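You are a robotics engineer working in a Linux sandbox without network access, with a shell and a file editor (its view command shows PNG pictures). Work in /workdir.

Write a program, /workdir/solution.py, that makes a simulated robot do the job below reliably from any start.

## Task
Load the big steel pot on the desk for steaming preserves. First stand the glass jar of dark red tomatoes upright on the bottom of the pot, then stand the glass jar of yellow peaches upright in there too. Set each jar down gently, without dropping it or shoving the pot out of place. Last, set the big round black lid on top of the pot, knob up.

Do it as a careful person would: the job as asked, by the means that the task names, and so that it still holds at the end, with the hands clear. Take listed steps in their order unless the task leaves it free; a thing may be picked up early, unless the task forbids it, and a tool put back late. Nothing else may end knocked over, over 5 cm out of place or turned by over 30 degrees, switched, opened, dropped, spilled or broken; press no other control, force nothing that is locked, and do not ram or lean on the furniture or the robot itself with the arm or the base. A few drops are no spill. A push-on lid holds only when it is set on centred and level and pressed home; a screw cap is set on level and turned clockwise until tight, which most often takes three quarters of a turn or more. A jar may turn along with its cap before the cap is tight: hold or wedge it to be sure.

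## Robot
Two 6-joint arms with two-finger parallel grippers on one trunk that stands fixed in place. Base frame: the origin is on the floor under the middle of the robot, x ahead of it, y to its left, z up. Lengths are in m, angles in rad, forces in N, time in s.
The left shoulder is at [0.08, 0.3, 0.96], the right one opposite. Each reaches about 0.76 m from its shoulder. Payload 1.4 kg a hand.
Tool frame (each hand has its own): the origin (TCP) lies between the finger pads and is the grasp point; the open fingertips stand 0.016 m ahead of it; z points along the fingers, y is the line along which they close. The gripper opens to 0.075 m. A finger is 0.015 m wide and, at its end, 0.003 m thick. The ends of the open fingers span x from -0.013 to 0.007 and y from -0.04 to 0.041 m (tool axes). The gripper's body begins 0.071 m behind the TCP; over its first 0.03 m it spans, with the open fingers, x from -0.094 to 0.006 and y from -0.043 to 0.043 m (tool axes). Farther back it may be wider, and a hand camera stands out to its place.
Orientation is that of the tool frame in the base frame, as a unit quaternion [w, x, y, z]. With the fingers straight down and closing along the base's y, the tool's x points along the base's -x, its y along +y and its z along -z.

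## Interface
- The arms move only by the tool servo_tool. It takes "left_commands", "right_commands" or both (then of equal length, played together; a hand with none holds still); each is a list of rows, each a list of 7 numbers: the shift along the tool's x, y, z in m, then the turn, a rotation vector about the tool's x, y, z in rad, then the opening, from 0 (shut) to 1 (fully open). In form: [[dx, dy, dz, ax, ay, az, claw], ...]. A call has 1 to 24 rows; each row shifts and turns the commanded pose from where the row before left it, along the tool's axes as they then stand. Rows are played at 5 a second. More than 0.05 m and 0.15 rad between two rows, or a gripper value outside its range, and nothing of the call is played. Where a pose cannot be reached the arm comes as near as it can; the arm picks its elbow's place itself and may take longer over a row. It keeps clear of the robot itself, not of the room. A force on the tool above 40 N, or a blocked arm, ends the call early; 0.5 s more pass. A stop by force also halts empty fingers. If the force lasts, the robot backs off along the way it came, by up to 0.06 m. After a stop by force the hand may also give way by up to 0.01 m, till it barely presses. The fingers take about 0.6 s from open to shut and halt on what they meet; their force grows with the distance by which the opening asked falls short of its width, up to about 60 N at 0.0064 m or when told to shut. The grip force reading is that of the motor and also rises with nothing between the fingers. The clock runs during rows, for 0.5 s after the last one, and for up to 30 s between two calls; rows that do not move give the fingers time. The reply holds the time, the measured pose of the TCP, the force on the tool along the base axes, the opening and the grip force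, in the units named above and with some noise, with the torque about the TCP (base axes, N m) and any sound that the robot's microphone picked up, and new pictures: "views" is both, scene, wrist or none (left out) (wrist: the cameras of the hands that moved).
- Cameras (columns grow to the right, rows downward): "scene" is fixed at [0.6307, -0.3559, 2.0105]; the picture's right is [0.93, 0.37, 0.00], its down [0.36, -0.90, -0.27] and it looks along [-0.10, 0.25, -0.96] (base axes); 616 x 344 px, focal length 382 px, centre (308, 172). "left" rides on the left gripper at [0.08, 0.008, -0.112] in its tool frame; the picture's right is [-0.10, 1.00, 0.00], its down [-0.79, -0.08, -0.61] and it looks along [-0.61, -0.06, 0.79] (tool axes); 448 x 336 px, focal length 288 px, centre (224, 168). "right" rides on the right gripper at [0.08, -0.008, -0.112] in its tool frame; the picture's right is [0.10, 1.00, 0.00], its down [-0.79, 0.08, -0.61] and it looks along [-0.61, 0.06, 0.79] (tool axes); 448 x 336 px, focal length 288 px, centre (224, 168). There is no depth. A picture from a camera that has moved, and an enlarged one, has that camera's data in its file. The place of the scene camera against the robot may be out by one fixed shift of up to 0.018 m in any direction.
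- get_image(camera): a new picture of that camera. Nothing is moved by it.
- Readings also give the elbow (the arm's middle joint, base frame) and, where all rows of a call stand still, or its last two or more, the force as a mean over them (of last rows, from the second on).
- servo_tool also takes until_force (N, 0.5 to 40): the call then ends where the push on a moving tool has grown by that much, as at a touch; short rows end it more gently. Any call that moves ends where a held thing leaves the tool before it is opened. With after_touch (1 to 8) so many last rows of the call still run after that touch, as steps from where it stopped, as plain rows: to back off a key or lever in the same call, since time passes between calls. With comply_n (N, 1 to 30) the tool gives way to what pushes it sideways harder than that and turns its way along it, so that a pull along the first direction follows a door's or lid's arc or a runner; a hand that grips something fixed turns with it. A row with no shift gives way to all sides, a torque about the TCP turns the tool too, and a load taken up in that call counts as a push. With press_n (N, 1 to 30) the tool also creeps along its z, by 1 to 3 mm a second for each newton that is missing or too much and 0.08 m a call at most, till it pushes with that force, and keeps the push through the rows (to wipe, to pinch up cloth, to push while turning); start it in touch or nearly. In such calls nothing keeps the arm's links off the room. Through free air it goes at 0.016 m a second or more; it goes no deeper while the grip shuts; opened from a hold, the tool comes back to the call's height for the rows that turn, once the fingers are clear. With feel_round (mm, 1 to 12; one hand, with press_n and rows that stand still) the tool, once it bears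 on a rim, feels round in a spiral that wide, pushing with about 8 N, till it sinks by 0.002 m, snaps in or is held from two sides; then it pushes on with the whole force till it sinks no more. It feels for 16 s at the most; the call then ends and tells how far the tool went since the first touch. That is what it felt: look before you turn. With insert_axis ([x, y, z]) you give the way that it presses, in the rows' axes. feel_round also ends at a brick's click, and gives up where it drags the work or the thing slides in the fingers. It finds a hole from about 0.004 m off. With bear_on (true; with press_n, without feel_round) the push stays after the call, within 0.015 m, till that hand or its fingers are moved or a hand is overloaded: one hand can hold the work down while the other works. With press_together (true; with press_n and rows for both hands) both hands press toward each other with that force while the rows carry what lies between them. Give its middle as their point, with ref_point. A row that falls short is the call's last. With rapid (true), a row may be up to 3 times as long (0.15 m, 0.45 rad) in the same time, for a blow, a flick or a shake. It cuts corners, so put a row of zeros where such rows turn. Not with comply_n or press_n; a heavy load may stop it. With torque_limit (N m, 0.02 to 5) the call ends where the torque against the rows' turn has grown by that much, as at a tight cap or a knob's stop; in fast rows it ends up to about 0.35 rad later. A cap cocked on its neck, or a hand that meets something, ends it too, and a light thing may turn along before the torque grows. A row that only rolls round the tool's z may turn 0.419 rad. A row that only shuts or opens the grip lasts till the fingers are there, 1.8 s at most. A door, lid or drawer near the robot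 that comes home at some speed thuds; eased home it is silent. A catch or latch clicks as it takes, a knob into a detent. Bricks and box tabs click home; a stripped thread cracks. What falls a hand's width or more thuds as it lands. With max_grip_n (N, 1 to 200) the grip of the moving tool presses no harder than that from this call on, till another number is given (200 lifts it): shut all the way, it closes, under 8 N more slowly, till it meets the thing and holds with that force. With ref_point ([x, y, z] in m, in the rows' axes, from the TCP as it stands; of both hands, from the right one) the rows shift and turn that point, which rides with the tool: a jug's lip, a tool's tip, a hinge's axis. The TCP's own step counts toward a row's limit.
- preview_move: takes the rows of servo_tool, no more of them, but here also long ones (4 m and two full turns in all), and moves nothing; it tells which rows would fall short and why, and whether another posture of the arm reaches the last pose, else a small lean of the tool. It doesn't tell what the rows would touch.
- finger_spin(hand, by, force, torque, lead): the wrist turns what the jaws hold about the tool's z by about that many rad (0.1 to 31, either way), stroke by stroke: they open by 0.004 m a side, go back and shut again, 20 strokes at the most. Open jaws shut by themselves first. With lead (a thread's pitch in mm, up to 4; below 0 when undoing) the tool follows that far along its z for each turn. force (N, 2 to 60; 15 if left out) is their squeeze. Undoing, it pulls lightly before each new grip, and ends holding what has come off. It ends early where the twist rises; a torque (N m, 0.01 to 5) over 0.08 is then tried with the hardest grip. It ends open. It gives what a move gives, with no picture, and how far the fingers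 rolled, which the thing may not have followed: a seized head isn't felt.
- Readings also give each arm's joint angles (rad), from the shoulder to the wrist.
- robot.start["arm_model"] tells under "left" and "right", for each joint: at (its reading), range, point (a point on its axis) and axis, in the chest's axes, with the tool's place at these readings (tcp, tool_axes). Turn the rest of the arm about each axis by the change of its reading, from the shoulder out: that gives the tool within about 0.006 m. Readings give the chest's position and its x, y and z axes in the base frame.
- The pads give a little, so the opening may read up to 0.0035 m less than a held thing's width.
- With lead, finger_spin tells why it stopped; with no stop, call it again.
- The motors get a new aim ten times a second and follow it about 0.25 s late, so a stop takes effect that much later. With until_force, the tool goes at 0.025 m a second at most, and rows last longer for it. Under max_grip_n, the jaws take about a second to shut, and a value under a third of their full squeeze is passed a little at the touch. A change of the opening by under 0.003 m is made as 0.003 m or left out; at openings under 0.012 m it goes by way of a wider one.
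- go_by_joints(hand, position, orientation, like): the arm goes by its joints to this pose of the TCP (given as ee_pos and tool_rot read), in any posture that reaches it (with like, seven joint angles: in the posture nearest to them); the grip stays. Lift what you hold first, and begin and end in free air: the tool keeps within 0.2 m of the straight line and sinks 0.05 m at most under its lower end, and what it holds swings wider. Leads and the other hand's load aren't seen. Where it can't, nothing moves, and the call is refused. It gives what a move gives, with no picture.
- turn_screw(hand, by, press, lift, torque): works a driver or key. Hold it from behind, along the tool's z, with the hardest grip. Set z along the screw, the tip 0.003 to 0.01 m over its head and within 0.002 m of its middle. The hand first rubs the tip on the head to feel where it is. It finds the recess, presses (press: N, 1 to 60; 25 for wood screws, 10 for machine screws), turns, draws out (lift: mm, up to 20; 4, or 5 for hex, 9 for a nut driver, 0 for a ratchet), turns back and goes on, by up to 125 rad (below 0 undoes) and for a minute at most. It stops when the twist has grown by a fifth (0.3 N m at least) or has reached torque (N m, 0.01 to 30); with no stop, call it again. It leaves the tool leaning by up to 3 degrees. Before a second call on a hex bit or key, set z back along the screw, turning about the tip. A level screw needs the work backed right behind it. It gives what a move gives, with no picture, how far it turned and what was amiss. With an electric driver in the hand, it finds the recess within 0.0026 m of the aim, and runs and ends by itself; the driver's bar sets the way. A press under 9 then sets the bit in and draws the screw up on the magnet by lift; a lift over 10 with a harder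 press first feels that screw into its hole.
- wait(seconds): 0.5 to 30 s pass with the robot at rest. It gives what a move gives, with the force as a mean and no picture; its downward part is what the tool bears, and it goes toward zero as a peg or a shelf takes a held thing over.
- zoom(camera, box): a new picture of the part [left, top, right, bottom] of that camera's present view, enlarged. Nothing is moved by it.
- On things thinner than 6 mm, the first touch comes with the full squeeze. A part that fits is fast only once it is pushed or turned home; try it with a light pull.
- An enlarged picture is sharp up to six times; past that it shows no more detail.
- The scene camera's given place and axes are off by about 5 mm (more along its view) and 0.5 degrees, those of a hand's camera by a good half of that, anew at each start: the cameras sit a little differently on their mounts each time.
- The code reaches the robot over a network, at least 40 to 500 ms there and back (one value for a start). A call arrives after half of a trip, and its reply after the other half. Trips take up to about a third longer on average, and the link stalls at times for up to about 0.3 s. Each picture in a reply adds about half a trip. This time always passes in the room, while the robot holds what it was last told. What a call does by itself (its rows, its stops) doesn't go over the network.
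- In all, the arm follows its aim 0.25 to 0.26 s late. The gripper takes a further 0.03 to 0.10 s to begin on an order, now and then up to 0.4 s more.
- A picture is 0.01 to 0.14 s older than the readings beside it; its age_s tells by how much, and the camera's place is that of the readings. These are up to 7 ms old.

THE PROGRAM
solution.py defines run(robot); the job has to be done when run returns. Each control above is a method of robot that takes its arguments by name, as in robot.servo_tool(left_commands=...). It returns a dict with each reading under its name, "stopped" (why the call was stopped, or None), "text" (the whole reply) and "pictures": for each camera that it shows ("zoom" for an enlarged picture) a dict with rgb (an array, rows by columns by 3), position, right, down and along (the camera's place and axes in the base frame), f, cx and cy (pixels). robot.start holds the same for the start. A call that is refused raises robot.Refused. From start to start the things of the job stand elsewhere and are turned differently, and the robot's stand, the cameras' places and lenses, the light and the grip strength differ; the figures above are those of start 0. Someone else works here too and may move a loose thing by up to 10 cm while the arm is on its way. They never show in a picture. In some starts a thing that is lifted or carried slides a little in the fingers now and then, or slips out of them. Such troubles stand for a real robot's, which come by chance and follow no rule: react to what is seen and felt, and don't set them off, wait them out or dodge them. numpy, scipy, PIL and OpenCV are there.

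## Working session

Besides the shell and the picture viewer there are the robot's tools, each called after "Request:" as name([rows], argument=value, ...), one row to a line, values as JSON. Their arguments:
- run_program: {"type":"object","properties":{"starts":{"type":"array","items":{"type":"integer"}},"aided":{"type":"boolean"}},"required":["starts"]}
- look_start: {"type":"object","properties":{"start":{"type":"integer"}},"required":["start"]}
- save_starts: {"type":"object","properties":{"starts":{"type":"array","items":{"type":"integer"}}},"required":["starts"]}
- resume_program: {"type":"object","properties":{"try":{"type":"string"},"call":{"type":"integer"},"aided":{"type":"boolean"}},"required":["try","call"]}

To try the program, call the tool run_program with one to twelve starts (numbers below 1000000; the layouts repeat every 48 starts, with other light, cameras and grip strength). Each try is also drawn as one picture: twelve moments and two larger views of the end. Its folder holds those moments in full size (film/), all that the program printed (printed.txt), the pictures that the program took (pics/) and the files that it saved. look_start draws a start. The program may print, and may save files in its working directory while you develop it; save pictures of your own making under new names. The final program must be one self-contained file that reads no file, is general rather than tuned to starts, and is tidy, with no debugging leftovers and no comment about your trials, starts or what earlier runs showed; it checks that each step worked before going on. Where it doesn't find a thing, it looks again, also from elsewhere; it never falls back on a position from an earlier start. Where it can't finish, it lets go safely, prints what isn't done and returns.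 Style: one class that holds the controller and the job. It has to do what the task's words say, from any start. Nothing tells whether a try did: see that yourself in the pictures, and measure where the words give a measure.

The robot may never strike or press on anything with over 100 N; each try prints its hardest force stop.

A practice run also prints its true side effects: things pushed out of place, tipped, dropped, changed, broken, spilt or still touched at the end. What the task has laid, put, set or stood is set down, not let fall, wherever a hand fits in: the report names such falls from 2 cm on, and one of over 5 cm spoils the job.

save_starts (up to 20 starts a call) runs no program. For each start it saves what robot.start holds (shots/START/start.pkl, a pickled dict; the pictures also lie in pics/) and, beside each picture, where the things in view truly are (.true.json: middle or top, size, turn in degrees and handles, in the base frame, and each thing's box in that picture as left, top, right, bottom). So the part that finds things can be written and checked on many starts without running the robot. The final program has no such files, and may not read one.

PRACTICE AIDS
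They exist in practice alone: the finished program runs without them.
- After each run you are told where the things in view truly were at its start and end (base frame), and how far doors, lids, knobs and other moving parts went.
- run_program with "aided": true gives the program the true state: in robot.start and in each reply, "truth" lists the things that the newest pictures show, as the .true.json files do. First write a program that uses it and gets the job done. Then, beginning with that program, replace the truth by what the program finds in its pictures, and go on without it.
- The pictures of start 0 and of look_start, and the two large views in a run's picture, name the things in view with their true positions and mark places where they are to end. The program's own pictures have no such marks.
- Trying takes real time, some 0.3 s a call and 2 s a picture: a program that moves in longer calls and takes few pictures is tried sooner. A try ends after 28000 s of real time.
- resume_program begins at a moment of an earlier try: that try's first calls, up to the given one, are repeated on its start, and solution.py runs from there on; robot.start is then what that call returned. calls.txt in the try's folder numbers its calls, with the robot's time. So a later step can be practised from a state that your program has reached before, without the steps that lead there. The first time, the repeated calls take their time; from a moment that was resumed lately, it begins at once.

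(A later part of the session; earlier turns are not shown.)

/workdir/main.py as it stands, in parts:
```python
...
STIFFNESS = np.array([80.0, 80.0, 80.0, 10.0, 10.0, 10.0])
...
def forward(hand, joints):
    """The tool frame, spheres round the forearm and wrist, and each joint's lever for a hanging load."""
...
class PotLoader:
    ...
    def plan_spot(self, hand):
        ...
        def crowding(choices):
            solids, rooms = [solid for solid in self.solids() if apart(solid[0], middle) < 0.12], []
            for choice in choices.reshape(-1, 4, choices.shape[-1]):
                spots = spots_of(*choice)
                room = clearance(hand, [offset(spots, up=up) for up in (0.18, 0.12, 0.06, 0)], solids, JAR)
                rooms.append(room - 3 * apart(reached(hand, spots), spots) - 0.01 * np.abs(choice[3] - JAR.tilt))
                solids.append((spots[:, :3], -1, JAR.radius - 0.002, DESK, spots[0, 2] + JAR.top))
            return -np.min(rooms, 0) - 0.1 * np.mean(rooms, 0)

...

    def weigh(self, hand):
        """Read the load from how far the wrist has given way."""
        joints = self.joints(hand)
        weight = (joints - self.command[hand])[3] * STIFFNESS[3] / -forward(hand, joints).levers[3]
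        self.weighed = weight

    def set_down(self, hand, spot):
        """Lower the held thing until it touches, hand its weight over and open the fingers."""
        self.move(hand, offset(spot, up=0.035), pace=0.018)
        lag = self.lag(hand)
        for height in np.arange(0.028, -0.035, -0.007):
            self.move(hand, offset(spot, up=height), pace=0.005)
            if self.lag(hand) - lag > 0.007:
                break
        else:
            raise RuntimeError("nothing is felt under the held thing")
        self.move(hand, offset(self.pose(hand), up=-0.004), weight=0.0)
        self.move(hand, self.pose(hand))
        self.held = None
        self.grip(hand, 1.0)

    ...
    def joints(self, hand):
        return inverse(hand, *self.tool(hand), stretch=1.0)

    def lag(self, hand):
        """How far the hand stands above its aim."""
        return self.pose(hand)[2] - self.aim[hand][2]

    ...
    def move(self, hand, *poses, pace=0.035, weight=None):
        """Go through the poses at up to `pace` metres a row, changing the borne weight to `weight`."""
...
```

View /workdir/runs/012_start1/film.png

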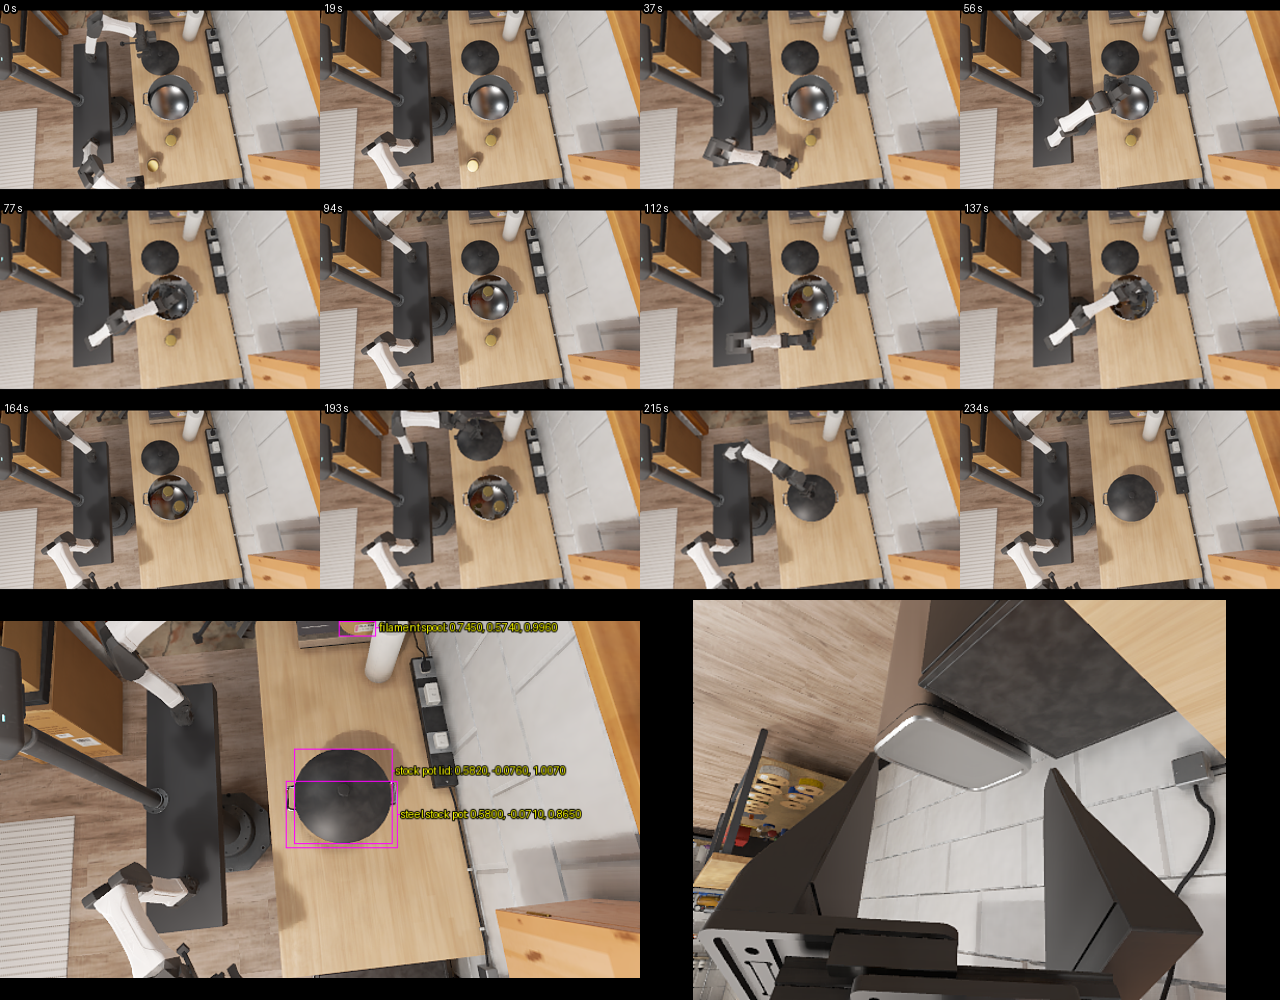

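```bash
cd /workdir && cut -c1-200 runs/012_start1/log.txt | sed 's/  */ /g'
```

```text
 TRUE 0 jar (0.424, -0.474, 0.82) 0; jar (0.555, -0.333, 0.82) 0; lid (0.555, 0.309, 0.787) 0; pot (0.58, -0.071, 0.865) 0
[1 t2] glide l [397 302 986] [0 0] n6 W0.0 miss [-1. -0.1 -1.7] dq [ -3 -12 21 -14 4 -4] ff [ -3 -11 12 -10 4 -4] w 0.0749
[2 t5] glide l [ 397 302 1095] [ 0 34] n10 W0.0 miss [-1. 1. -0.3] dq [-1 2 0 2 6 -2] ff [ -3 11 -12 10 4 -4] w 0.0749
[3 t8] glide l [ 341 453 1095] [29 34] n9 W0.0 miss [-2. -0.8 -1.1] dq [-6 7 -7 -6 5 -3] ff [ -3 11 -12 -10 -4 4] w 0.0749
[4 t10] glide r [ 270 -584 981] [0 0] n6 W0.0 miss [-0.1 1.2 1.5] dq [-2 1 11 -5 7 -5] ff [ -3 4 12 -10 4 -4] w 0.0749
[5 t13] glide r [ 270 -584 1095] [ 0 34] n10 W0.0 miss [-1.4 1.6 1.1] dq [ 3 5 13 -5 -8 4] ff [ 3 11 12 -10 -4 4] w 0.0749
[6 t17] glide r [ 233 -569 1095] [-57 34] n15 W0.0 miss [ 0.4 -1.1 -0.6] dq [-5 11 -8 2 6 -6] ff [ -3 11 -12 10 4 -4] w 0.0749
[7 t17] scan POT [([590, -85, 975], 0.6), ([535, 210, 975], 0.21), ([575, 165, 975], 0.18)]
[8 t17] sight POT fixed [589.9 -82.4 975. ] d [-0.1 2.6 0. ] sup 0.78
[8 t17] see_handles [174. 354.]
[9 t17] scan JAR [([561, -345, 880], 0.47), ([429, -489, 880], 0.45), ([375, -21, 880], 0.14)]
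[9 t17] plan_grasp right JAR turn 0 room 110.0
[10 t22] glide r [ 358 -453 1095] [-27 45] n9 W0.0 miss [-1. 0.6 0.8] dq [ -2 8 -13 15 3 -1] ff [ -3 11 -12 10 4 -4] w 0.0749
[11 t22] scan POT [([590, -85, 975], 0.6), ([575, -145, 975], 0.14), ([695, -95, 975], 0.1)]
[11 t22] scan JAR [([561, -345, 880], 0.47), ([432, -489, 880], 0.46), ([378, -402, 880], 0.16)]
[12 t26] glide r [ 358 -453 930] [-27 45] n9 W0.0 miss [-0.9 0.5 -2.8] dq [ -1 -11 0 -1 1 -1] ff [ -1 -11 -12 10 -2 4] w 0.0749
[13 t26] hand_view right 0.95 [-2.1 2. -0.2]
[13 t26] sight JAR hand [ 429.8 -480.8 890.6] d [ 0.8 8.2 10.6] sup 0.73
[13 t26] contents tomatoes -0.112
[14 t29] glide r [ 401 -466 901] [-27 58] n7 W0.0 miss [-1.4 2.1 -4.3] dq [ 0 -5 -6 9 6 -3] ff [ -3 -11 -12 10 4 -4] w 0.0749
[15 t29] hand_view right 0.95 [-2.2 1.6 -0.4]
[15 t29] sight JAR hand [ 429.9 -480.5 891.5] d [0.1 0.3 0.8] sup 0.43
[16 t32] glide r [ 428 -480 891] [-27 58] n7 W0.0 miss [ 0.9 -0.3 0.1] dq [ 5 -8 10 8 -1 4] ff [ 3 -11 12 10 4 4] w 0.0749
[17 t34] grip right 0.0 0.0679 50.3
 TRUE 18 jar (0.422, -0.473, 0.821) 1
[18 t37] glide r [ 428 -480 895] [-27 58] n13 W7.5 miss [ 1. -0.5 0.5] dq [ 2 13 12 -18 -1 4] ff [ 3 11 12 -11 -4 4] w 0.0679
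 TRUE 19 jar (0.422, -0.473, 0.836) 0
[19 t39] glide r [ 428 -480 911] [-27 58] n4 W7.5 miss [ 1.3 0. -0.4] dq [ -3 15 20 -35 8 2] ff [ -3 11 12 -11 4 3] w 0.0679
 TRUE 20 jar (0.423, -0.473, 0.856) 0
[20 t41] glide r [ 428 -480 931] [-27 58] n4 W7.5 miss [ 1.2 -0.7 0. ] dq [ -6 14 17 -28 11 2] ff [ -3 11 12 -11 4 1] w 0.0679
[20 t41] weigh 5.95
 TRUE 21 jar (0.424, -0.473, 1.077) 0
[21 t45] glide r [ 428 -480 1151] [-27 58] n17 W7.5 miss [ 1.8 -0.7 0.3] dq [ -4 -12 19 -28 9 3] ff [ -3 -11 12 -11 4 4] w 0.0679
[22 t45] scan POT [([590, -85, 975], 0.59), ([550, -130, 975], 0.14), ([695, -95, 975], 0.11)]
[22 t45] plan_spot [-19.4 68.3 -91. ] pot [589.9 -82.4 975. ] shift [ 0.9 8.5 11.5]
 TRUE 23 jar (0.554, -0.286, 1.077) 1
[23 t51] glide r [ 560 -283 1151] [24 59] n19 W7.5 miss [-0.7 -0.8 0.5] dq [ -6 -21 29 -25 1 6] ff [ -3 -11 12 -11 -4 4] w 0.0679
 TRUE 24 jar (0.497, -0.04, 1.076) 2
[24 t56] glide r [ 571 -6 1151] [74 60] n19 W7.5 miss [-1.6 0.5 1.9] dq [ 1 -3 29 -20 -12 3] ff [ -3 11 12 -11 -5 4] w 0.0679
[25 t56] scan POT [([585, -85, 975], 0.47), ([485, -85, 975], 0.12), ([570, 0, 975], 0.11)]
 TRUE 26 jar (0.569, -0.013, 0.855) 2
[26 t62] glide r [571 -6 930] [74 60] n20 W7.5 miss [-0.6 -0.7 0.5] dq [ 4 -21 4 -2 -11 -3] ff [ 3 -11 -12 9 -5 -2] w 0.0679
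 TRUE 27 jar (0.571, -0.013, 0.848) 2
[27 t63] glide r [571 -6 923] [74 60] n4 W7.5 miss [ 0. -0.3 1.2] dq [ 4 -20 7 -3 -10 -5] ff [ 3 -11 -6 9 -5 -4] w 0.0679
 TRUE 28 jar (0.571, -0.013, 0.842) 2
[28 t65] glide r [571 -6 916] [74 60] n4 W7.5 miss [ 0.2 -0.5 0.9] dq [ 4 -20 4 -5 -14 -3] ff [ 3 -11 -10 8 -5 -4] w 0.0679
 TRUE 29 jar (0.574, -0.011, 0.839) 2
[29 t67] glide r [571 -6 909] [74 60] n4 W7.5 miss [2.2 1.2 5.5] dq [ 5 -23 5 -15 -13 5] ff [ 3 -11 -3 6 -6 2] w 0.0679
 TRUE 30 jar (0.568, -0.014, 0.827) 2
[30 t69] glide r [571 -6 902] [74 60] n4 W7.5 miss [-1.4 -1.2 0.9] dq [ 2 -21 2 -9 -7 4] ff [ 3 -11 -12 -5 -4 4] w 0.0679
 TRUE 31 jar (0.572, -0.012, 0.825) 2
[31 t70] glide r [571 -6 895] [74 60] n4 W7.5 miss [0.9 1.2 5.6] dq [ 3 -24 8 -5 -10 0] ff [ 1 -11 0 7 -5 3] w 0.0679
 TRUE 32 jar (0.576, -0.01, 0.825) 2
[32 t72] glide r [571 -6 888] [74 60] n4 W7.5 miss [ 3.9 1.8 12.4] dq [ 3 -29 -11 -17 -4 -2] ff [ 3 -11 -13 5 -6 -5] w 0.0679
 TRUE 33 jar (0.576, -0.011, 0.825) 2
[33 t76] glide r [575 -4 897] [74 61] n13 W0.0 miss [ 0.1 -1. 1.4] dq [ 5 -18 14 -2 -18 -11] ff [ 3 -11 12 -10 -4 -4] w 0.0679
[34 t77] glide r [575 -5 898] [74 61] n2 W0.0 miss [0.5 0.3 0.2] dq [ 4 -11 11 -9 -8 -12] ff [ 3 -11 12 -10 -4 -4] w 0.0679
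 TRUE 35 jar (0.575, -0.009, 0.824) 0
[35 t79] grip right 1.0 0.0749 0.0
[36 t81] glide r [575 -5 933] [74 61] n6 W0.0 miss [-0.7 0.3 -2.8] dq [ 3 21 0 5 -2 -3] ff [ 3 11 12 -10 -4 -4] w 0.0749
[37 t81] hand_view right 0.95 [-2.2 1.6 -0.4]
[37 t81] sight JAR hand [573.9 -7.3 897.7] d [-1.9 -2.7 -0.9] sup 0.53
[38 t84] glide r [ 575 -5 1095] [74 61] n8 W0.0 miss [ 0.7 -1.9 3.2] dq [ -1 38 -61 29 6 6] ff [ 3 11 5 -10 4 2] w 0.0749
[39 t88] glide r [ 504 -409 1095] [ 8 48] n17 W0.0 miss [-5.8 -1.1 -3.2] dq [ -6 10 -11 15 13 -10] ff [ 3 11 -12 -10 4 -4] w 0.0749
[40 t93] glide r [ 233 -569 1095] [-57 34] n17 W0.0 miss [-5.7 1.8 1. ] dq [ -6 6 -16 10 0 -11] ff [ 3 11 -12 -10 4 -4] w 0.0749
[41 t93] scan POT [([590, -80, 975], 0.48), ([575, -140, 975], 0.14), ([650, 5, 975], 0.11)]
[42 t93] scan JAR [([561, -345, 880], 0.48), ([387, 267, 880], 0.12), ([375, -33, 880], 0.12)]
[42 t93] plan_grasp right JAR turn 0 room 53.5
[43 t99] glide r [ 482 -331 1095] [-4 45] n17 W0.0 miss [ 0.3 -1.8 1.9] dq [-9 -4 -6 24 -3 9] ff [ -3 -11 12 10 -4 -4] w 0.0749
[44 t99] scan POT [([590, -80, 975], 0.49), ([580, -140, 975], 0.12), ([675, -65, 975], 0.1)]
[44 t99] scan JAR [([561, -345, 880], 0.48), ([378, -408, 880], 0.2), ([378, -267, 880], 0.17)]
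[45 t102] glide r [ 482 -331 941] [-4 45] n8 W0.0 miss [-0.5 0.1 0.6] dq [ -3 -13 -14 15 3 3] ff [ -3 -11 -12 10 2 4] w 0.0749
[46 t102] hand_view right 0.95 [-2.2 1.6 -0.4]
[46 t102] sight JAR hand [ 560.6 -332.3 890.9] d [-1.3 4.2 -0.5] sup 0.75
[46 t102] contents peaches 0.150
[47 t106] glide r [ 529 -330 901] [-4 58] n8 W0.0 miss [-0.7 -0.2 -0.5] dq [ -4 -11 -15 20 5 -2] ff [ -3 -11 -12 10 4 -4] w 0.0749
[48 t106] hand_view right 0.95 [-2. 1.4 0.1]
[48 t106] sight JAR hand [ 560.6 -333.1 892.9] d [-0. -0.8 2. ] sup 0.44
[49 t109] glide r [ 559 -333 893] [-4 58] n7 W0.0 miss [ 4. -1.5 5.6] dq [ 3 -12 -1 9 -9 3] ff [ 3 -11 12 8 -2 4] w 0.0749
[50 t110] glide r [ 559 -333 893] [-4 58] n2 W0.0 miss [ 0.8 -0. 1.6] dq [ 2 -13 -13 8 -6 2] ff [ 1 -11 -12 10 -4 0] w 0.0749
[51 t112] grip right 0.0 0.0682 50.3
 TRUE 52 jar (0.554, -0.332, 0.82) 0
[52 t116] glide r [ 559 -333 897] [-4 58] n13 W7.5 miss [1.6 0.9 1.9] dq [ -3 11 4 -14 1 8] ff [ -3 11 8 -11 -4 4] w 0.0682
 TRUE 53 jar (0.553, -0.332, 0.835) 1
[53 t117] glide r [ 559 -333 913] [-4 58] n4 W7.5 miss [1.4 0.4 0.4] dq [ -1 14 8 -13 3 3] ff [ -2 11 12 -10 4 4] w 0.0682
 TRUE 54 jar (0.555, -0.333, 0.855) 0
[54 t119] glide r [ 559 -333 933] [-4 58] n4 W7.5 miss [ 2.4 -1.6 0.7] dq [ 0 16 8 -20 1 1] ff [ 3 11 12 -11 0 0] w 0.0682
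[54 t119] weigh 6.43
 TRUE 55 jar (0.555, -0.333, 1.08) 0
[55 t123] glide r [ 559 -333 1153] [-4 58] n16 W7.5 miss [ 0.9 -0.3 4.4] dq [ -4 -13 6 -18 4 2] ff [ -3 -11 12 -12 4 2] w 0.0682
[56 t123] scan POT [([590, -80, 975], 0.5), ([575, -140, 975], 0.19), ([640, 10, 975], 0.1)]
[56 t123] plan_spot [ 55.7 -46. -91. ] pot [589.9 -82.4 975. ] shift [-0.4 11.9 12.9]
 TRUE 57 jar (0.518, -0.174, 1.09) 2
[57 t129] glide r [ 645 -116 1153] [-27 55] n18 W7.5 miss [-1.4 -0.9 11.8] dq [ -5 37 -94 31 11 -2] ff [ -3 11 2 -14 6 -3] w 0.0682
 TRUE 58 jar (0.518, -0.174, 1.091) 2
[58 t129] scan POT [([585, -80, 975], 0.32), ([585, -140, 975], 0.12), ([575, -200, 975], 0.12)]
 TRUE 59 jar (0.637, -0.116, 0.852) 4
[59 t135] glide r [ 645 -116 932] [-27 55] n20 W7.5 miss [ 2.2 2. -2.7] dq [ -3 22 -22 3 9 1] ff [ -3 11 -12 9 5 3] w 0.0682
 TRUE 60 jar (0.638, -0.116, 0.846) 3
[60 t137] glide r [ 645 -116 925] [-27 55] n4 W7.5 miss [ 2.4 1.9 -2.5] dq [ -2 21 -19 0 8 1] ff [ -2 11 -12 9 5 -4] w 0.0682
 TRUE 61 jar (0.639, -0.116, 0.842) 3
[61 t138] glide r [ 645 -116 918] [-27 55] n4 W7.5 miss [3.1 2.3 0.4] dq [ -1 24 -37 12 9 4] ff [ -1 11 -12 9 5 4] w 0.0682
 TRUE 62 jar (0.636, -0.117, 0.828) 4
[62 t140] glide r [ 645 -116 911] [-27 55] n4 W7.5 miss [ 1.5 1. -6.8] dq [ -1 24 -11 -3 8 3] ff [ -1 11 -12 10 4 4] w 0.0682
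 TRUE 63 jar (0.638, -0.116, 0.826) 3
[63 t142] glide r [ 645 -116 904] [-27 55] n4 W7.5 miss [ 2.5 2.3 -1.7] dq [ -2 21 -22 1 9 3] ff [ -3 11 -12 9 5 2] w 0.0682
 TRUE 64 jar (0.642, -0.115, 0.825) 2
[64 t144] glide r [ 645 -116 897] [-27 55] n4 W7.5 miss [5.3 1.8 4.5] dq [ -1 14 -25 -12 6 2] ff [ 0 10 -12 6 5 5] w 0.0682
 TRUE 65 jar (0.641, -0.116, 0.826) 3
[65 t147] glide r [ 651 -115 897] [-27 56] n13 W0.0 miss [-1.4 1.5 0.2] dq [ -2 -4 -11 20 13 7] ff [ -3 -11 12 -10 4 4] w 0.0682
 TRUE 66 jar (0.64, -0.116, 0.826) 3
[66 t149] glide r [ 649 -113 898] [-27 55] n2 W0.0 miss [0. 0.7 0.6] dq [ 3 14 -18 14 -5 0] ff [ 1 11 -12 10 -1 0] w 0.0682
 TRUE 67 jar (0.639, -0.117, 0.824) 0
[67 t150] grip right 1.0 0.0749 0.0
[68 t152] glide r [ 649 -113 933] [-27 55] n6 W0.0 miss [1.4 1.1 4.3] dq [ 0 -20 23 -29 -3 -3] ff [ -1 -9 12 -10 -4 4] w 0.0749
[69 t152] hand_view right 0.95 [-2. 1.4 0.1]
[69 t152] sight JAR hand [ 641.6 -109.4 894. ] d [-7.6 4.6 -8.1] sup 0.46
[70 t156] glide r [ 649 -113 1095] [-27 55] n8 W0.0 miss [ 0.9 -0.7 -3.5] dq [ -1 28 -11 7 5 0] ff [ 2 11 12 -10 0 -4] w 0.0749
[71 t160] glide r [ 501 -459 1095] [-42 45] n16 W0.0 miss [-1.1 -0.5 1.8] dq [ 1 8 -15 15 -4 4] ff [ 3 11 -12 10 -4 4] w 0.0749
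[72 t164] glide r [ 233 -569 1095] [-57 34] n16 W0.0 miss [-2.6 0.4 0.4] dq [ -9 4 -7 -10 9 -2] ff [ 3 11 -12 -10 -4 4] w 0.0749
[73 t164] scan LID [([565, 300, 814], 0.75), ([310, -50, 814], 0.16), ([680, 240, 814], 0.14)]
[74 t164] sight LID fixed [564.4 297.1 814. ] d [-0.6 -2.9 0. ] sup 0.97
[75 t164] scan POT [([590, -80, 975], 0.46), ([575, -140, 975], 0.14), ([605, 35, 975], 0.11)]
[75 t164] plan_grasp left LID turn 0 room 166.8
[75 t164] plan_grasp right LID turn 0 room -1000.0
[75 t164] plan_lid ('left', None)
[75 t164] plan_grasp left LID turn 0 room 166.8
[76 t169] glide l [ 484 308 1095] [ 1 45] n10 W0.0 miss [ 1.4 -1.4 2.3] dq [ 0 -9 4 9 2 1] ff [ 3 -11 12 10 4 -4] w 0.0749
[77 t169] scan POT [([590, -80, 975], 0.46), ([575, -140, 975], 0.14), ([600, 35, 975], 0.11)]
[77 t169] scan JAR [([372, -45, 880], 0.12), ([663, 114, 880], 0.11), ([684, -585, 880], 0.11)]
[78 t173] glide l [484 308 877] [ 1 45] n11 W0.0 miss [-1.3 0.3 -1.4] dq [ -3 -12 -3 2 -4 5] ff [ -3 -11 -12 10 -4 4] w 0.0749
[79 t173] hand_view left 0.66 [ 1.2 -1.6 -2.8]
[79 t173] sight LID hand [561. 308.9 805.8] d [ -3. -0.2 -21. ] sup 0.76
[80 t177] glide l [529 308 816] [ 1 58] n9 W0.0 miss [-1.7 1.4 -1.3] dq [ 4 -11 -7 12 -3 4] ff [ 1 -11 -11 10 -3 4] w 0.0749
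[81 t177] hand_view left 0.85 [ 1.2 -1.6 -2.5]
[81 t177] sight LID hand [561. 309.8 807.5] d [0. 0.9 1.6] sup 0.61
[82 t180] glide l [559 310 807] [ 1 58] n7 W0.0 miss [ 2.8 -1. 3. ] dq [ 0 -13 5 -10 4 3] ff [ 3 -11 12 -10 3 0] w 0.0749
[83 t182] glide l [559 310 807] [ 1 58] n2 W0.0 miss [-2.7 0.5 -2.1] dq [ -2 -12 -4 -9 5 5] ff [ -3 -11 -12 -9 4 4] w 0.0749
[84 t183] grip left 0.0 0.0394 49.9
 TRUE 85 lid (0.555, 0.309, 0.788) 0
[85 t186] glide l [559 310 811] [ 1 58] n8 W4.2 miss [-1.4 -1.5 -3.9] dq [ 0 17 6 8 6 3] ff [ 3 11 12 -9 4 4] w 0.0394
 TRUE 86 lid (0.55, 0.309, 0.798) 1
[86 t187] glide l [559 310 827] [ 1 58] n4 W4.2 miss [-5.6 0.3 -9.6] dq [-3 22 9 10 6 0] ff [-3 11 6 -8 4 1] w 0.0394
 TRUE 87 lid (0.551, 0.309, 0.82) 1
[87 t189] glide l [559 310 847] [ 1 58] n4 W4.2 miss [-4.4 0.3 -7.6] dq [-2 19 11 15 5 -3] ff [-2 11 12 -8 4 -4] w 0.0394
[87 t189] weigh 5.07
 TRUE 88 lid (0.553, 0.309, 1.038) 1
[88 t194] glide l [ 559 310 1067] [ 1 58] n17 W4.2 miss [-3.2 -0.8 -9.7] dq [-2 18 15 15 4 0] ff [-1 9 12 -8 4 0] w 0.0394
[89 t194] scan POT [([590, -80, 975], 0.49), ([575, -140, 975], 0.14), ([650, 0, 975], 0.1)]
 TRUE 90 lid (0.601, 0.133, 1.037) 1
[90 t198] glide l [ 606 133 1065] [-17 58] n15 W4.2 miss [-2.6 0.6 -7.4] dq [ 4 0 3 22 -2 0] ff [ 3 -11 12 -8 1 4] w 0.0394
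 TRUE 91 lid (0.579, -0.069, 1.025) 2
[91 t203] glide l [ 587 -70 1062] [-35 58] n15 W4.2 miss [ -0.5 0.5 -13.3] dq [ 2 24 -26 38 0 0] ff [ 3 -10 11 -1 -4 -4] w 0.0394
[92 t203] sight LID fixed [ 586.7 -77.4 1049.7] d [0.6 2.2 0. ] sup 0.83
[93 t203] scan POT [([530, -25, 975], 0.05), ([590, 45, 975], 0.03), ([665, -20, 975], 0.02)]
 TRUE 94 lid (0.577, -0.07, 1.026) 2
[94 t206] glide l [ 586 -72 1062] [-35 58] n2 W4.2 miss [ -1.9 0.8 -12.4] dq [ 3 15 10 18 1 8] ff [ 3 11 -12 12 4 4] w 0.0394
 TRUE 95 lid (0.58, -0.072, 1.026) 1
[95 t208] glide l [ 586 -72 1055] [-35 58] n4 W4.2 miss [-1.1 1.8 -6.4] dq [ 2 12 -24 51 0 8] ff [ 2 -11 12 12 -4 4] w 0.0394
 TRUE 96 lid (0.582, -0.074, 1.01) 1
[96 t209] glide l [ 586 -72 1048] [-35 58] n4 W4.2 miss [ -1.1 0.6 -14.2] dq [ 1 25 -3 22 8 5] ff [ 2 11 -12 12 4 4] w 0.0394
 TRUE 97 lid (0.581, -0.075, 1.008) 0
[97 t211] glide l [ 586 -72 1041] [-35 58] n4 W4.2 miss [ -0.7 0.7 -10.2] dq [-2 16 5 10 4 -5] ff [ -3 11 -12 12 4 4] w 0.0394
 TRUE 98 lid (0.582, -0.076, 1.007) 0
[98 t213] glide l [ 586 -72 1034] [-35 58] n4 W4.2 miss [-0.9 -1.2 -3.5] dq [ 1 16 -12 13 -3 -10] ff [ 1 11 -12 10 3 -4] w 0.0394
[99 t215] glide l [ 585 -73 1027] [-35 58] n8 W0.0 miss [-0.7 0.2 2. ] dq [ 4 3 -4 6 -7 -9] ff [ 3 11 -12 10 -4 -4] w 0.0394
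[100 t217] glide l [ 584 -73 1029] [-35 58] n2 W0.0 miss [ 0. -0.1 -0.3] dq [ 4 3 -2 4 -8 -8] ff [ 3 3 -4 6 -4 -4] w 0.0394
[101 t219] grip left 1.0 0.0749 0.0
[102 t221] glide l [ 558 -54 1039] [-35 58] n4 W0.0 miss [ 1. -1.2 -3.5] dq [ 0 21 -17 9 3 0] ff [ 3 11 -12 10 -4 -4] w 0.0749
[103 t223] glide l [ 519 -27 1079] [-35 45] n6 W0.0 miss [ 1.9 0.8 -0.8] dq [ -2 -3 25 -23 8 10] ff [ -3 1 12 -10 4 4] w 0.0749
[104 t225] glide l [ 519 -27 1095] [-35 45] n3 W0.0 miss [-2.5 -2.2 5.9] dq [-4 9 -4 -3 8 4] ff [ 3 11 12 -10 4 4] w 0.0749
[105 t228] glide l [ 501 274 1095] [-3 40] n13 W0.0 miss [ 0.9 -0.5 3.1] dq [ -4 9 -18 6 5 2] ff [ -3 11 -12 8 4 1] w 0.0749
[106 t232] glide l [ 341 453 1095] [29 34] n13 W0.0 miss [-3.9 -1.4 0.9] dq [ 0 -2 -6 -3 3 0] ff [ -3 11 -12 -10 4 -1] w 0.0749
[107 t232] scan LID [([710, 80, 814], 0.16), ([260, -125, 814], 0.13), ([305, -55, 814], 0.11)]
[107 t232] scan LID [([590, -85, 1034], 0.74), ([650, -30, 1034], 0.23), ([550, -35, 1034], 0.12)]
[108 t232] sight LID fixed [ 590. -86.4 1034. ] d [ 0. -1.4 0. ] sup 0.96
[109 t232] scan POT [([650, -30, 975], 0.03), ([525, 40, 975], 0.02), ([600, 55, 975], 0.02)]
PRINT Done.
```

```bash
cd /workdir && python3 - <<'E'
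import re
s=open('main.py').read()
def rep(a,b,n=1):
    global s
    assert s.count(a)==n,(s.count(a),a)
    s=s.replace(a,b)
def between(a,b,new):
    global s
    i=s.index(a); j=s.index(b,i); s=s[:i]+new+s[j:]
rep('for up in (0.18, 0.12, 0.06, 0)]','for up in (0.255, 0.19, 0.13, 0.065, 0)]')
between('    def weigh(','    def set_down(','''    def weigh(self, hand):
        """Correct the borne weight by how far the arm has sagged under it."""
        compliance = (forward(hand, self.joints(hand)).levers ** 2 / STIFFNESS).sum()
        self.move(hand, self.aim[hand], weight=self.held.weight - np.clip(self.lag(hand) / compliance, -2, 2))

''')
open('main.py','w').write(s)
E
python3 tp.py | awk '{print}' | grep -E "^(0|1|3|5|7|9|20|22|27|39|40|44|47) "; cat main.py dev.py > solution.py
```

```text
0 g   0 1.02 79 lift  0 81 spot  29  70  34 1.03 room 25 | g   9 1.02 40 lift  0 46 spot  32 -68 -34 1.04 room 20 | left None short 16 1.4s
1 g   0 1.02 107 lift  0 108 spot  12  71  48 1.03 room 29 | g   0 1.02 52 lift  0 52 spot  39 -60 -47 0.95 room 30 | left None short 0 1.4s
3 g   0 1.02 103 lift  0 90 spot  40  69  29 1.05 room 21 | g   0 1.02 119 lift  0 138 spot  46 -64 -29 1.08 room 22 | left None short 76 1.4s
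5 g   0 1.02 83 lift  0 83 spot  20  71  42 1.03 room 21 | g  40 1.02 16 lift 38 26 spot  28 -68 -40 0.98 room 26 | left [0.504 0.171 0.814] short 86 1.4s
7 g   0 1.02 82 lift  0 66 spot  35  68  34 1.03 room 25 | g   0 1.02 52 lift  0 53 spot  34 -67 -31 1.04 room 19 | right None short 0 1.4s
9 g   0 1.02 60 lift  0 56 spot  38  72  30 1.08 room 14 | g   0 1.02 95 lift  0 97 spot  53 -62 -30 1.11 room 19 | left [0.543 0.207 0.814] short 102 1.4s
20 g   0 1.02 114 lift  0 108 spot  17  71  43 1.03 room 27 | g   0 1.02 55 lift  0 55 spot  29 -67 -40 0.98 room 24 | right None short 0 1.4s
22 g   0 1.02 96 lift  0 92 spot  17  71  42 1.03 room 27 | g   0 1.02 81 lift  0 85 spot  34 -64 -38 0.95 room 25 | left None short 38 1.4s
27 g   0 1.02 108 lift  0 113 spot  27  70  36 1.03 room 26 | g   0 1.02 107 lift  0 170 spot  34 -66 -34 0.99 room 25 | right None short 0 1.4s
39 g   0 1.02 115 lift  0 110 spot  29  70  37 1.02 room 25 | g   0 1.02 74 lift  0 74 spot  32 -67 -36 0.99 room 21 | left None short 0 1.4s
40 g   0 1.02 91 lift  0 60 spot  18  71  42 1.03 room 24 | g   0 1.02 119 lift  0 120 spot  33 -65 -40 0.96 room 23 | left None short 25 1.5s
44 g   0 1.02 53 lift  0 49 spot  28  70  36 1.03 room 26 | g   0 1.02 65 lift  0 69 spot  33 -67 -34 1.00 room 21 | left [0.525 0.167 0.814] short 108 1.5s
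47 g   0 1.02 58 lift 13 31 spot  19  72  42 1.04 room 27 | g   0 1.02 98 lift  0 98 spot  33 -65 -38 0.97 room 25 | right None short 0 1.4s
```

Request:
run_program(starts=[0,3,5,9,24,32], aided=true)

```text
start 0: the program ran to its end; ended at 374 s after 173 calls; force stops 0; side effects: none; picture: runs/013_start0/film.png
truly, at the start (base frame, m): preserving jar middle [0.546, -0.457, 0.82], turned -123.0 degrees; stock pot top [0.629, -0.057, 0.759], turned 93.0 degrees; preserving jar middle [0.6, -0.301, 0.82], turned -18.0 degrees; stock pot lid middle [0.599, 0.32, 0.787], turned -107.0 degrees; steel stock pot middle [0.629, -0.057, 0.865], turned 93.0 degrees
truly, at the end (base frame, m): preserving jar middle [0.609, -0.467, 0.82], turned -126.0 degrees; stock pot top [0.629, -0.057, 0.759], turned 93.0 degrees; preserving jar middle [0.6, -0.301, 0.82], turned -18.0 degrees; stock pot lid middle [0.599, 0.32, 0.787], turned -107.0 degrees; steel stock pot middle [0.629, -0.057, 0.865], turned 93.0 degrees
Trouble: there is no room for the hand in the pot.
solution.py:780: RuntimeWarning: invalid value encountered in scalar divide
  self.hue = np.nansum(gold * warm) / np.nansum(warm * warm)
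Trouble: something has been moved.
Trouble: something has been moved.
Trouble: something has been moved.
Trouble: something has been moved.
Trouble: something has been moved.
Not done: the jar of tomatoes is not in the pot; the jar of peaches is not in the pot; the lid is not on the pot.

start 3: the program ran to its end; ended at 303 s after 179 calls; force stops 0; side effects: none; picture: runs/013_start3/film.png
truly, at the start (base frame, m): preserving jar middle [0.489, -0.485, 0.82], turned -152.0 degrees; stock pot top [0.664, -0.113, 0.759], turned -91.0 degrees; preserving jar middle [0.657, -0.475, 0.82], turned -173.0 degrees; stock pot lid middle [0.649, 0.259, 0.787], turned -100.0 degrees; steel stock pot middle [0.664, -0.113, 0.865], turned -91.0 degrees
truly, at the end (base frame, m): stock pot lid middle [0.667, -0.115, 1.007], turned -133.0 degrees; steel stock pot middle [0.664, -0.113, 0.865], turned -91.0 degrees
Trouble: the thing is not where it was seen.
Done.

start 5: the program ran to its end; ended at 113 s after 66 calls; force stops 0; side effects: none; picture: runs/013_start5/film.png
truly, at the start (base frame, m): preserving jar middle [0.568, -0.535, 0.82], turned 109.0 degrees; stock pot top [0.633, -0.17, 0.759], turned 2.0 degrees; preserving jar middle [0.68, -0.41, 0.82], turned 0.0 degrees; stock pot lid middle [0.594, 0.258, 0.787], turned -8.0 degrees; steel stock pot middle [0.633, -0.17, 0.865], turned 2.0 degrees
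truly, at the end (base frame, m): preserving jar middle [0.642, -0.094, 0.824], turned -170.0 degrees; stock pot top [0.633, -0.17, 0.759], turned 2.0 degrees; preserving jar middle [0.772, -0.352, 0.82], turned 3.0 degrees; stock pot lid middle [0.594, 0.258, 0.787], turned -8.0 degrees; steel stock pot middle [0.633, -0.17, 0.865], turned 2.0 degrees
Trouble: the thing is no longer before the hand.
Trouble: there is no free way to the thing.
Trouble: there is no free way to the thing.
Trouble: there is no free way to the thing.
Trouble: there is no free way to the thing.
Trouble: there is no free way to the thing.
Not done: the jar of peaches is not in the pot; the lid is not on the pot.

start 9: the program ran to its end; ended at 285 s after 163 calls; force stops 0; side effects: none; picture: runs/013_start9/film.png
truly, at the start (base frame, m): preserving jar middle [0.536, -0.528, 0.82], turned -108.0 degrees; stock pot top [0.679, -0.136, 0.759], turned -2.0 degrees; preserving jar middle [0.664, -0.49, 0.82], turned -132.0 degrees; stock pot lid middle [0.631, 0.255, 0.787], turned -5.0 degrees; steel stock pot middle [0.679, -0.136, 0.865], turned -2.0 degrees
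truly, at the end (base frame, m): stock pot lid middle [0.688, -0.137, 1.007], turned -42.0 degrees; steel stock pot middle [0.679, -0.136, 0.865], turned -2.0 degrees
truly, parts that move: filament printer door turns from 0 (shut) to 100 (open) degrees: 0 at the start, 0 to 0 on the way, 0 at the end
Trouble: the thing is not where it was seen.
Done.

start 24: the program ran to its end; ended at 381 s after 257 calls; force stops 0; side effects: none; picture: runs/013_start24/film.png
truly, at the start (base frame, m): preserving jar middle [0.419, -0.486, 0.82], turned 115.0 degrees; preserving jar middle [0.566, -0.595, 0.82], turned -26.0 degrees; stock pot lid middle [0.544, 0.234, 0.787], turned -81.0 degrees; steel stock pot middle [0.52, -0.166, 0.865], turned 177.0 degrees; filament spool middle [0.745, 0.474, 0.996], turned 0.0 degrees; paper towel roll middle [0.81, 0.375, 0.895], turned 0.0 degrees
truly, at the end (base frame, m): stock pot lid middle [0.544, 0.234, 0.787], turned -81.0 degrees; steel stock pot middle [0.52, -0.166, 0.865], turned 177.0 degrees; filament printer door middle [0.495, 0.717, 1.099], turned to 0.0 degrees (shut 0.0, open 100.0); filament printer start button middle [0.494, 0.702, 0.867], slid to -0.0 (shut 0.0, open 0.005); filament spool middle [0.745, 0.474, 0.996], turned 0.0 degrees
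truly, parts that move: filament printer door turns from 0 (shut) to 100 (open) degrees: 0 at the start, 0 to 0 on the way, 0 at the end; filament printer start button slides from 0 (shut) to 5 (open) mm: -0 at the start, -0 to -0 on the way, -0 at the end
Trouble: the thing is not where it was seen.
Trouble: the lid is nowhere to be seen.
Trouble: the lid is nowhere to be seen.
Trouble: the lid is nowhere to be seen.
Trouble: the lid is nowhere to be seen.
Trouble: the lid is nowhere to be seen.
Trouble: the lid is nowhere to be seen.
Not done: the lid is not on the pot.

start 32: the program ran to its end; ended at 19 s after 12 calls; force stops 0; side effects: none; picture: runs/013_start32/film.png
truly, at the start (base frame, m): preserving jar middle [0.423, -0.541, 0.82], turned 134.0 degrees; stock pot top [0.523, -0.234, 0.759], turned 92.0 degrees; preserving jar middle [0.585, -0.45, 0.82], turned 167.0 degrees; stock pot lid middle [0.627, 0.178, 0.787], turned -178.0 degrees; steel stock pot middle [0.523, -0.234, 0.865], turned 92.0 degrees; filament spool middle [0.795, 0.474, 0.996], turned 0.0 degrees
truly, at the end (base frame, m): preserving jar middle [0.423, -0.541, 0.82], turned 134.0 degrees; stock pot top [0.523, -0.234, 0.759], turned 92.0 degrees; preserving jar middle [0.585, -0.45, 0.82], turned 167.0 degrees; stock pot lid middle [0.627, 0.178, 0.787], turned -178.0 degrees; steel stock pot middle [0.523, -0.234, 0.865], turned 92.0 degrees
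Trouble: the arm is held up.
Trouble: the arm is held up.
Trouble: the arm is held up.
Trouble: the arm is held up.
Trouble: the arm is held up.
Trouble: the arm is held up.
Not done: the jar of tomatoes is not in the pot; the jar of peaches is not in the pot; the lid is not on the pot.
```

```bash
cd /workdir && cat > sl.sh <<'E'
#!/bin/bash
# sl.sh run [from to] : compact log
sed 's/  */ /g; s/ ff \[[^]]*\]//' runs/$1/log.txt | cut -c1-${W:-170} | sed -n "${2:-1},${3:-9999}p"
E
chmod +x sl.sh; ./sl.sh 013_start32 1 14; echo; ./sl.sh 013_start0 | grep -v "glide" | head -50
```

```text
 TRUE 0 jar (0.423, -0.541, 0.82) 0; jar (0.585, -0.45, 0.82) 0; lid (0.627, 0.178, 0.787) 0; pot (0.523, -0.234, 0.865) 0
[1 t2] glide l [397 298 985] [0 0] n6 W0.0 miss [ 0.1 -0.7 1. ] dq [ -1 -13 12 -11 0 0] w 0.0751
[2 t4] glide l [ 397 298 1095] [ 0 34] n10 W0.0 miss [-1. 0.1 -1.9] dq [-2 10 -5 9 1 -1] w 0.0751
[3 t7] glide l [ 341 453 1095] [29 34] n9 W0.0 miss [-2.6 -0.9 -2.5] dq [-4 7 -3 -5 2 2] w 0.0751
[4 t9] glide r [ 205 -623 985] [0 0] n6 W0.0 miss [-0.7 0.9 0.9] dq [ 2 -12 12 -6 -3 5] w 0.0751
 !! glide RuntimeError('the arm is held up')
PRINT Trouble: the arm is held up.
 !! glide RuntimeError('the arm is held up')
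PRINT Trouble: the arm is held up.
 !! glide RuntimeError('the arm is held up')
PRINT Trouble: the arm is held up.
 !! glide RuntimeError('the arm is held up')
PRINT Trouble: the arm is held up.
 !! glide RuntimeError('the arm is held up')

 TRUE 0 jar (0.546, -0.457, 0.82) 0; jar (0.6, -0.301, 0.82) 0; lid (0.599, 0.32, 0.787) 0; pot (0.629, -0.057, 0.865) 0
[7 t16] scan POT [([620, -70, 975], 0.59), ([585, 165, 975], 0.21), ([590, 225, 975], 0.19)]
[8 t16] sight POT fixed [622.2 -68.8 975. ] d [2.2 1.2 0. ] sup 0.80
[8 t16] see_handles [ 0. 180.]
[9 t16] scan JAR [([537, -471, 880], 0.55), ([591, -315, 880], 0.49), ([426, -54, 880], 0.16)]
[9 t16] plan_grasp right JAR turn 0 room 77.0
[11 t20] scan POT [([620, -70, 975], 0.59), ([620, -135, 975], 0.14), ([735, -55, 975], 0.09)]
[11 t20] scan JAR [([537, -471, 880], 0.54), ([594, -315, 880], 0.5), ([423, -48, 880], 0.16)]
 TRUE 12 jar (0.567, -0.46, 0.82) 0
 TRUE 13 jar (0.607, -0.467, 0.82) 0
[13 t24] hand_view right 0.95 [ 0.5 0.1 -0.2]
[13 t24] sight JAR hand [ 609.7 -466.6 874.2] d [72.7 4.4 -5.8] sup 0.70
[13 t24] contents tomatoes -0.104
[15 t28] hand_view right 0.95 [ 0.5 1.1 -0.1]
[15 t28] sight JAR hand [ 609.7 -466.7 876.8] d [ 0. -0.1 2.7] sup 0.58
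 TRUE 16 jar (0.607, -0.468, 0.82) 0
[17 t32] grip right 0.0 0.0688 60.2
 TRUE 19 jar (0.603, -0.466, 0.825) 2
 TRUE 20 jar (0.604, -0.466, 0.849) 2
 TRUE 21 jar (0.605, -0.466, 0.849) 1
[21 t40] weigh 7.96
 TRUE 22 jar (0.608, -0.468, 1.079) 0
[23 t44] scan POT [([620, -70, 975], 0.59), ([620, -135, 975], 0.14), ([725, -80, 975], 0.09)]
 !! plan_spot RuntimeError('there is no room for the hand in the pot')
PRINT Trouble: there is no room for the hand in the pot.
 TRUE 24 jar (0.604, -0.467, 0.856) 0
 TRUE 25 jar (0.606, -0.467, 0.853) 0
 TRUE 26 jar (0.605, -0.467, 0.843) 1
 TRUE 27 jar (0.605, -0.466, 0.837) 1
 TRUE 28 jar (0.605, -0.466, 0.831) 1
 TRUE 29 jar (0.605, -0.466, 0.825) 1
 TRUE 30 jar (0.606, -0.466, 0.82) 0
 TRUE 31 jar (0.609, -0.467, 0.82) 1
 TRUE 32 jar (0.609, -0.467, 0.82) 0
[34 t66] grip right 1.0 0.0751 0.0
[39 t77] scan POT [([620, -70, 975], 0.59), ([620, -135, 975], 0.12), ([730, -75, 975], 0.09)]
[40 t77] scan JAR [([600, -480, 880], 0.51), ([591, -315, 880], 0.49), ([426, -39, 880], 0.15)]
[40 t77] plan_grasp right JAR turn 3 room 40.0
[42 t83] scan POT [([625, -70, 975], 0.59), ([585, -115, 975], 0.1), ([735, -75, 975], 0.1)]
[42 t83] scan JAR [([600, -480, 880], 0.51), ([594, -315, 880], 0.45), ([426, -243, 880], 0.17)]
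[44 t86] hand_view right 0.95 [ 1. 0.9 -0.2]
[44 t86] sight JAR hand [ 604.8 -300.4 878. ] d [-58.9 10.3 1.1] sup 0.57
[44 t86] contents peaches nan
[47 t95] scan JAR [([600, -480, 880], 0.51), ([591, -315, 880], 0.48), ([420, -585, 880], 0.15)]
[47 t95] plan_grasp right JAR turn 0 room 57.3
[49 t100] scan POT [([620, -70, 975], 0.58), ([620, -135, 975], 0.14), ([730, -60, 975], 0.09)]
[49 t100] scan JAR [([591, -315, 880], 0.49), ([615, -489, 880], 0.3), ([426, -573, 880], 0.17)]
[51 t104] hand_view right 0.97 [ 0.8 0.7 -0.1]
[51 t104] sight JAR hand [ 615.7 -467.5 878.1] d [-57. 8.2 1.3] sup 0.54
[51 t104] contents peaches nan
```

```bash
cd /workdir && ./sl.sh 013_start5 | tail -52 | head -40
```

```text
 TRUE 37 jar (0.643, -0.094, 0.825) 3
[37 t68] glide r [642 -95 872] [55 59] n4 W8.2 miss [ 2.1 0.1 12.9] dq [ -5 -34 1 -9 9 0] w 0.0687
 TRUE 38 jar (0.641, -0.094, 0.825) 1
[38 t72] glide r [644 -95 881] [55 61] n14 W0.0 miss [-0.8 -3.5 0.9] dq [ -2 -16 11 5 -6 2] w 0.0687
[39 t73] glide r [643 -99 882] [54 60] n2 W0.0 miss [-0.3 1. 0.7] dq [ -3 3 -14 9 10 13] w 0.0687
 TRUE 40 jar (0.642, -0.094, 0.824) 0
[40 t74] grip right 1.0 0.0751 0.0
[41 t76] glide r [643 -99 917] [54 60] n6 W0.0 miss [-1. -0.8 -4. ] dq [ -2 13 22 -16 4 3] w 0.0751
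[42 t76] hand_view right 0.97 [ 1.9 -1.7 -4.4]
[42 t76] sight JAR hand [644.5 -98.2 881.1] d [ 3.2 -0.5 2.4] sup 0.64
[43 t79] glide r [ 643 -99 1095] [54 60] n9 W0.0 miss [-2. -0.3 1.9] dq [ -2 -19 62 -35 -1 -2] w 0.0751
[44 t82] glide r [ 503 -453 1095] [-2 47] n16 W0.0 miss [-2.5 -1. 5.9] dq [ -8 -5 -5 -16 24 -2] w 0.0751
[45 t86] glide r [ 233 -569 1095] [-57 34] n16 W0.0 miss [-4.1 1.4 0.9] dq [-15 -13 11 -23 21 -2] w 0.0751
[46 t86] scan POT [([625, -175, 975], 0.53), ([730, -255, 975], 0.13), ([720, -145, 975], 0.1)]
[47 t86] scan JAR [([666, -420, 880], 0.45), ([456, -627, 880], 0.16), ([453, -243, 880], 0.14)]
[47 t86] plan_grasp right JAR turn 40 room 17.0
[48 t92] glide r [ 613 -450 1095] [30 45] n22 W0.0 miss [-1.3 -0.8 1.9] dq [ -2 -27 32 -21 -14 4] w 0.0751
[49 t92] scan POT [([625, -175, 975], 0.51), ([730, -255, 975], 0.13), ([720, -145, 975], 0.1)]
[49 t92] scan JAR [([666, -420, 880], 0.45), ([561, -471, 880], 0.14), ([540, -624, 880], 0.14)]
[50 t95] glide r [ 613 -450 925] [30 45] n9 W0.0 miss [ 0.8 -1.6 3.9] dq [ -1 -6 10 -15 -3 4] w 0.0751
[51 t95] hand_view right 0.97 [ 1.9 -1.7 -4.4]
[51 t95] sight JAR hand [ 682.6 -404.1 878.9] d [0.6 5.6 4. ] sup 0.63
[51 t95] contents peaches 0.139
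 TRUE 52 jar (0.772, -0.352, 0.82) 0
[52 t98] glide r [ 655 -420 889] [30 58] n8 W0.0 miss [0.5 0.1 4. ] dq [ -2 -21 -5 2 -5 -3] w 0.0751
[53 t98] hand_view right 0.97 [ 1.9 -1.7 -4.4]
[53 t98] sight JAR hand [ 681.7 -402.7 877. ] d [-0.9 1.3 -1.9] sup 0.19
PRINT Trouble: the thing is no longer before the hand.
[54 t100] glide r [ 613 -450 925] [30 45] n6 W0.0 miss [ 0.7 0.9 -3. ] dq [ 3 -8 21 -22 11 5] w 0.0751
[55 t104] glide r [ 613 -450 1095] [30 45] n14 W0.0 miss [-1. 0.8 1.6] dq [ 5 6 14 -9 -2 7] w 0.0751
[56 t109] glide r [ 233 -569 1095] [-57 34] n22 W0.0 miss [-2.7 3.9 0. ] dq [ 5 0 -5 0 -1 -2] w 0.0751
[57 t109] scan POT [([625, -175, 975], 0.52), ([720, -215, 975], 0.13), ([720, -145, 975], 0.1)]
[58 t109] scan JAR [([759, -363, 880], 0.42), ([456, -627, 880], 0.18), ([279, -69, 880], 0.16)]
[58 t109] plan_grasp right JAR turn 0 room -13.4
PRINT Trouble: there is no free way to the thing.
[59 t109] scan POT [([625, -175, 975], 0.52), ([720, -215, 975], 0.13), ([720, -280, 975], 0.1)]
[60 t109] scan JAR [([759, -363, 880], 0.43), ([456, -627, 880], 0.15), ([279, -75, 880], 0.15)]
[60 t109] plan_grasp right JAR turn 0 room -13.4
PRINT Trouble: there is no free way to the thing.
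[61 t109] scan POT [([625, -175, 975], 0.53), ([740, -190, 975], 0.13), ([730, -265, 975], 0.11)]
```

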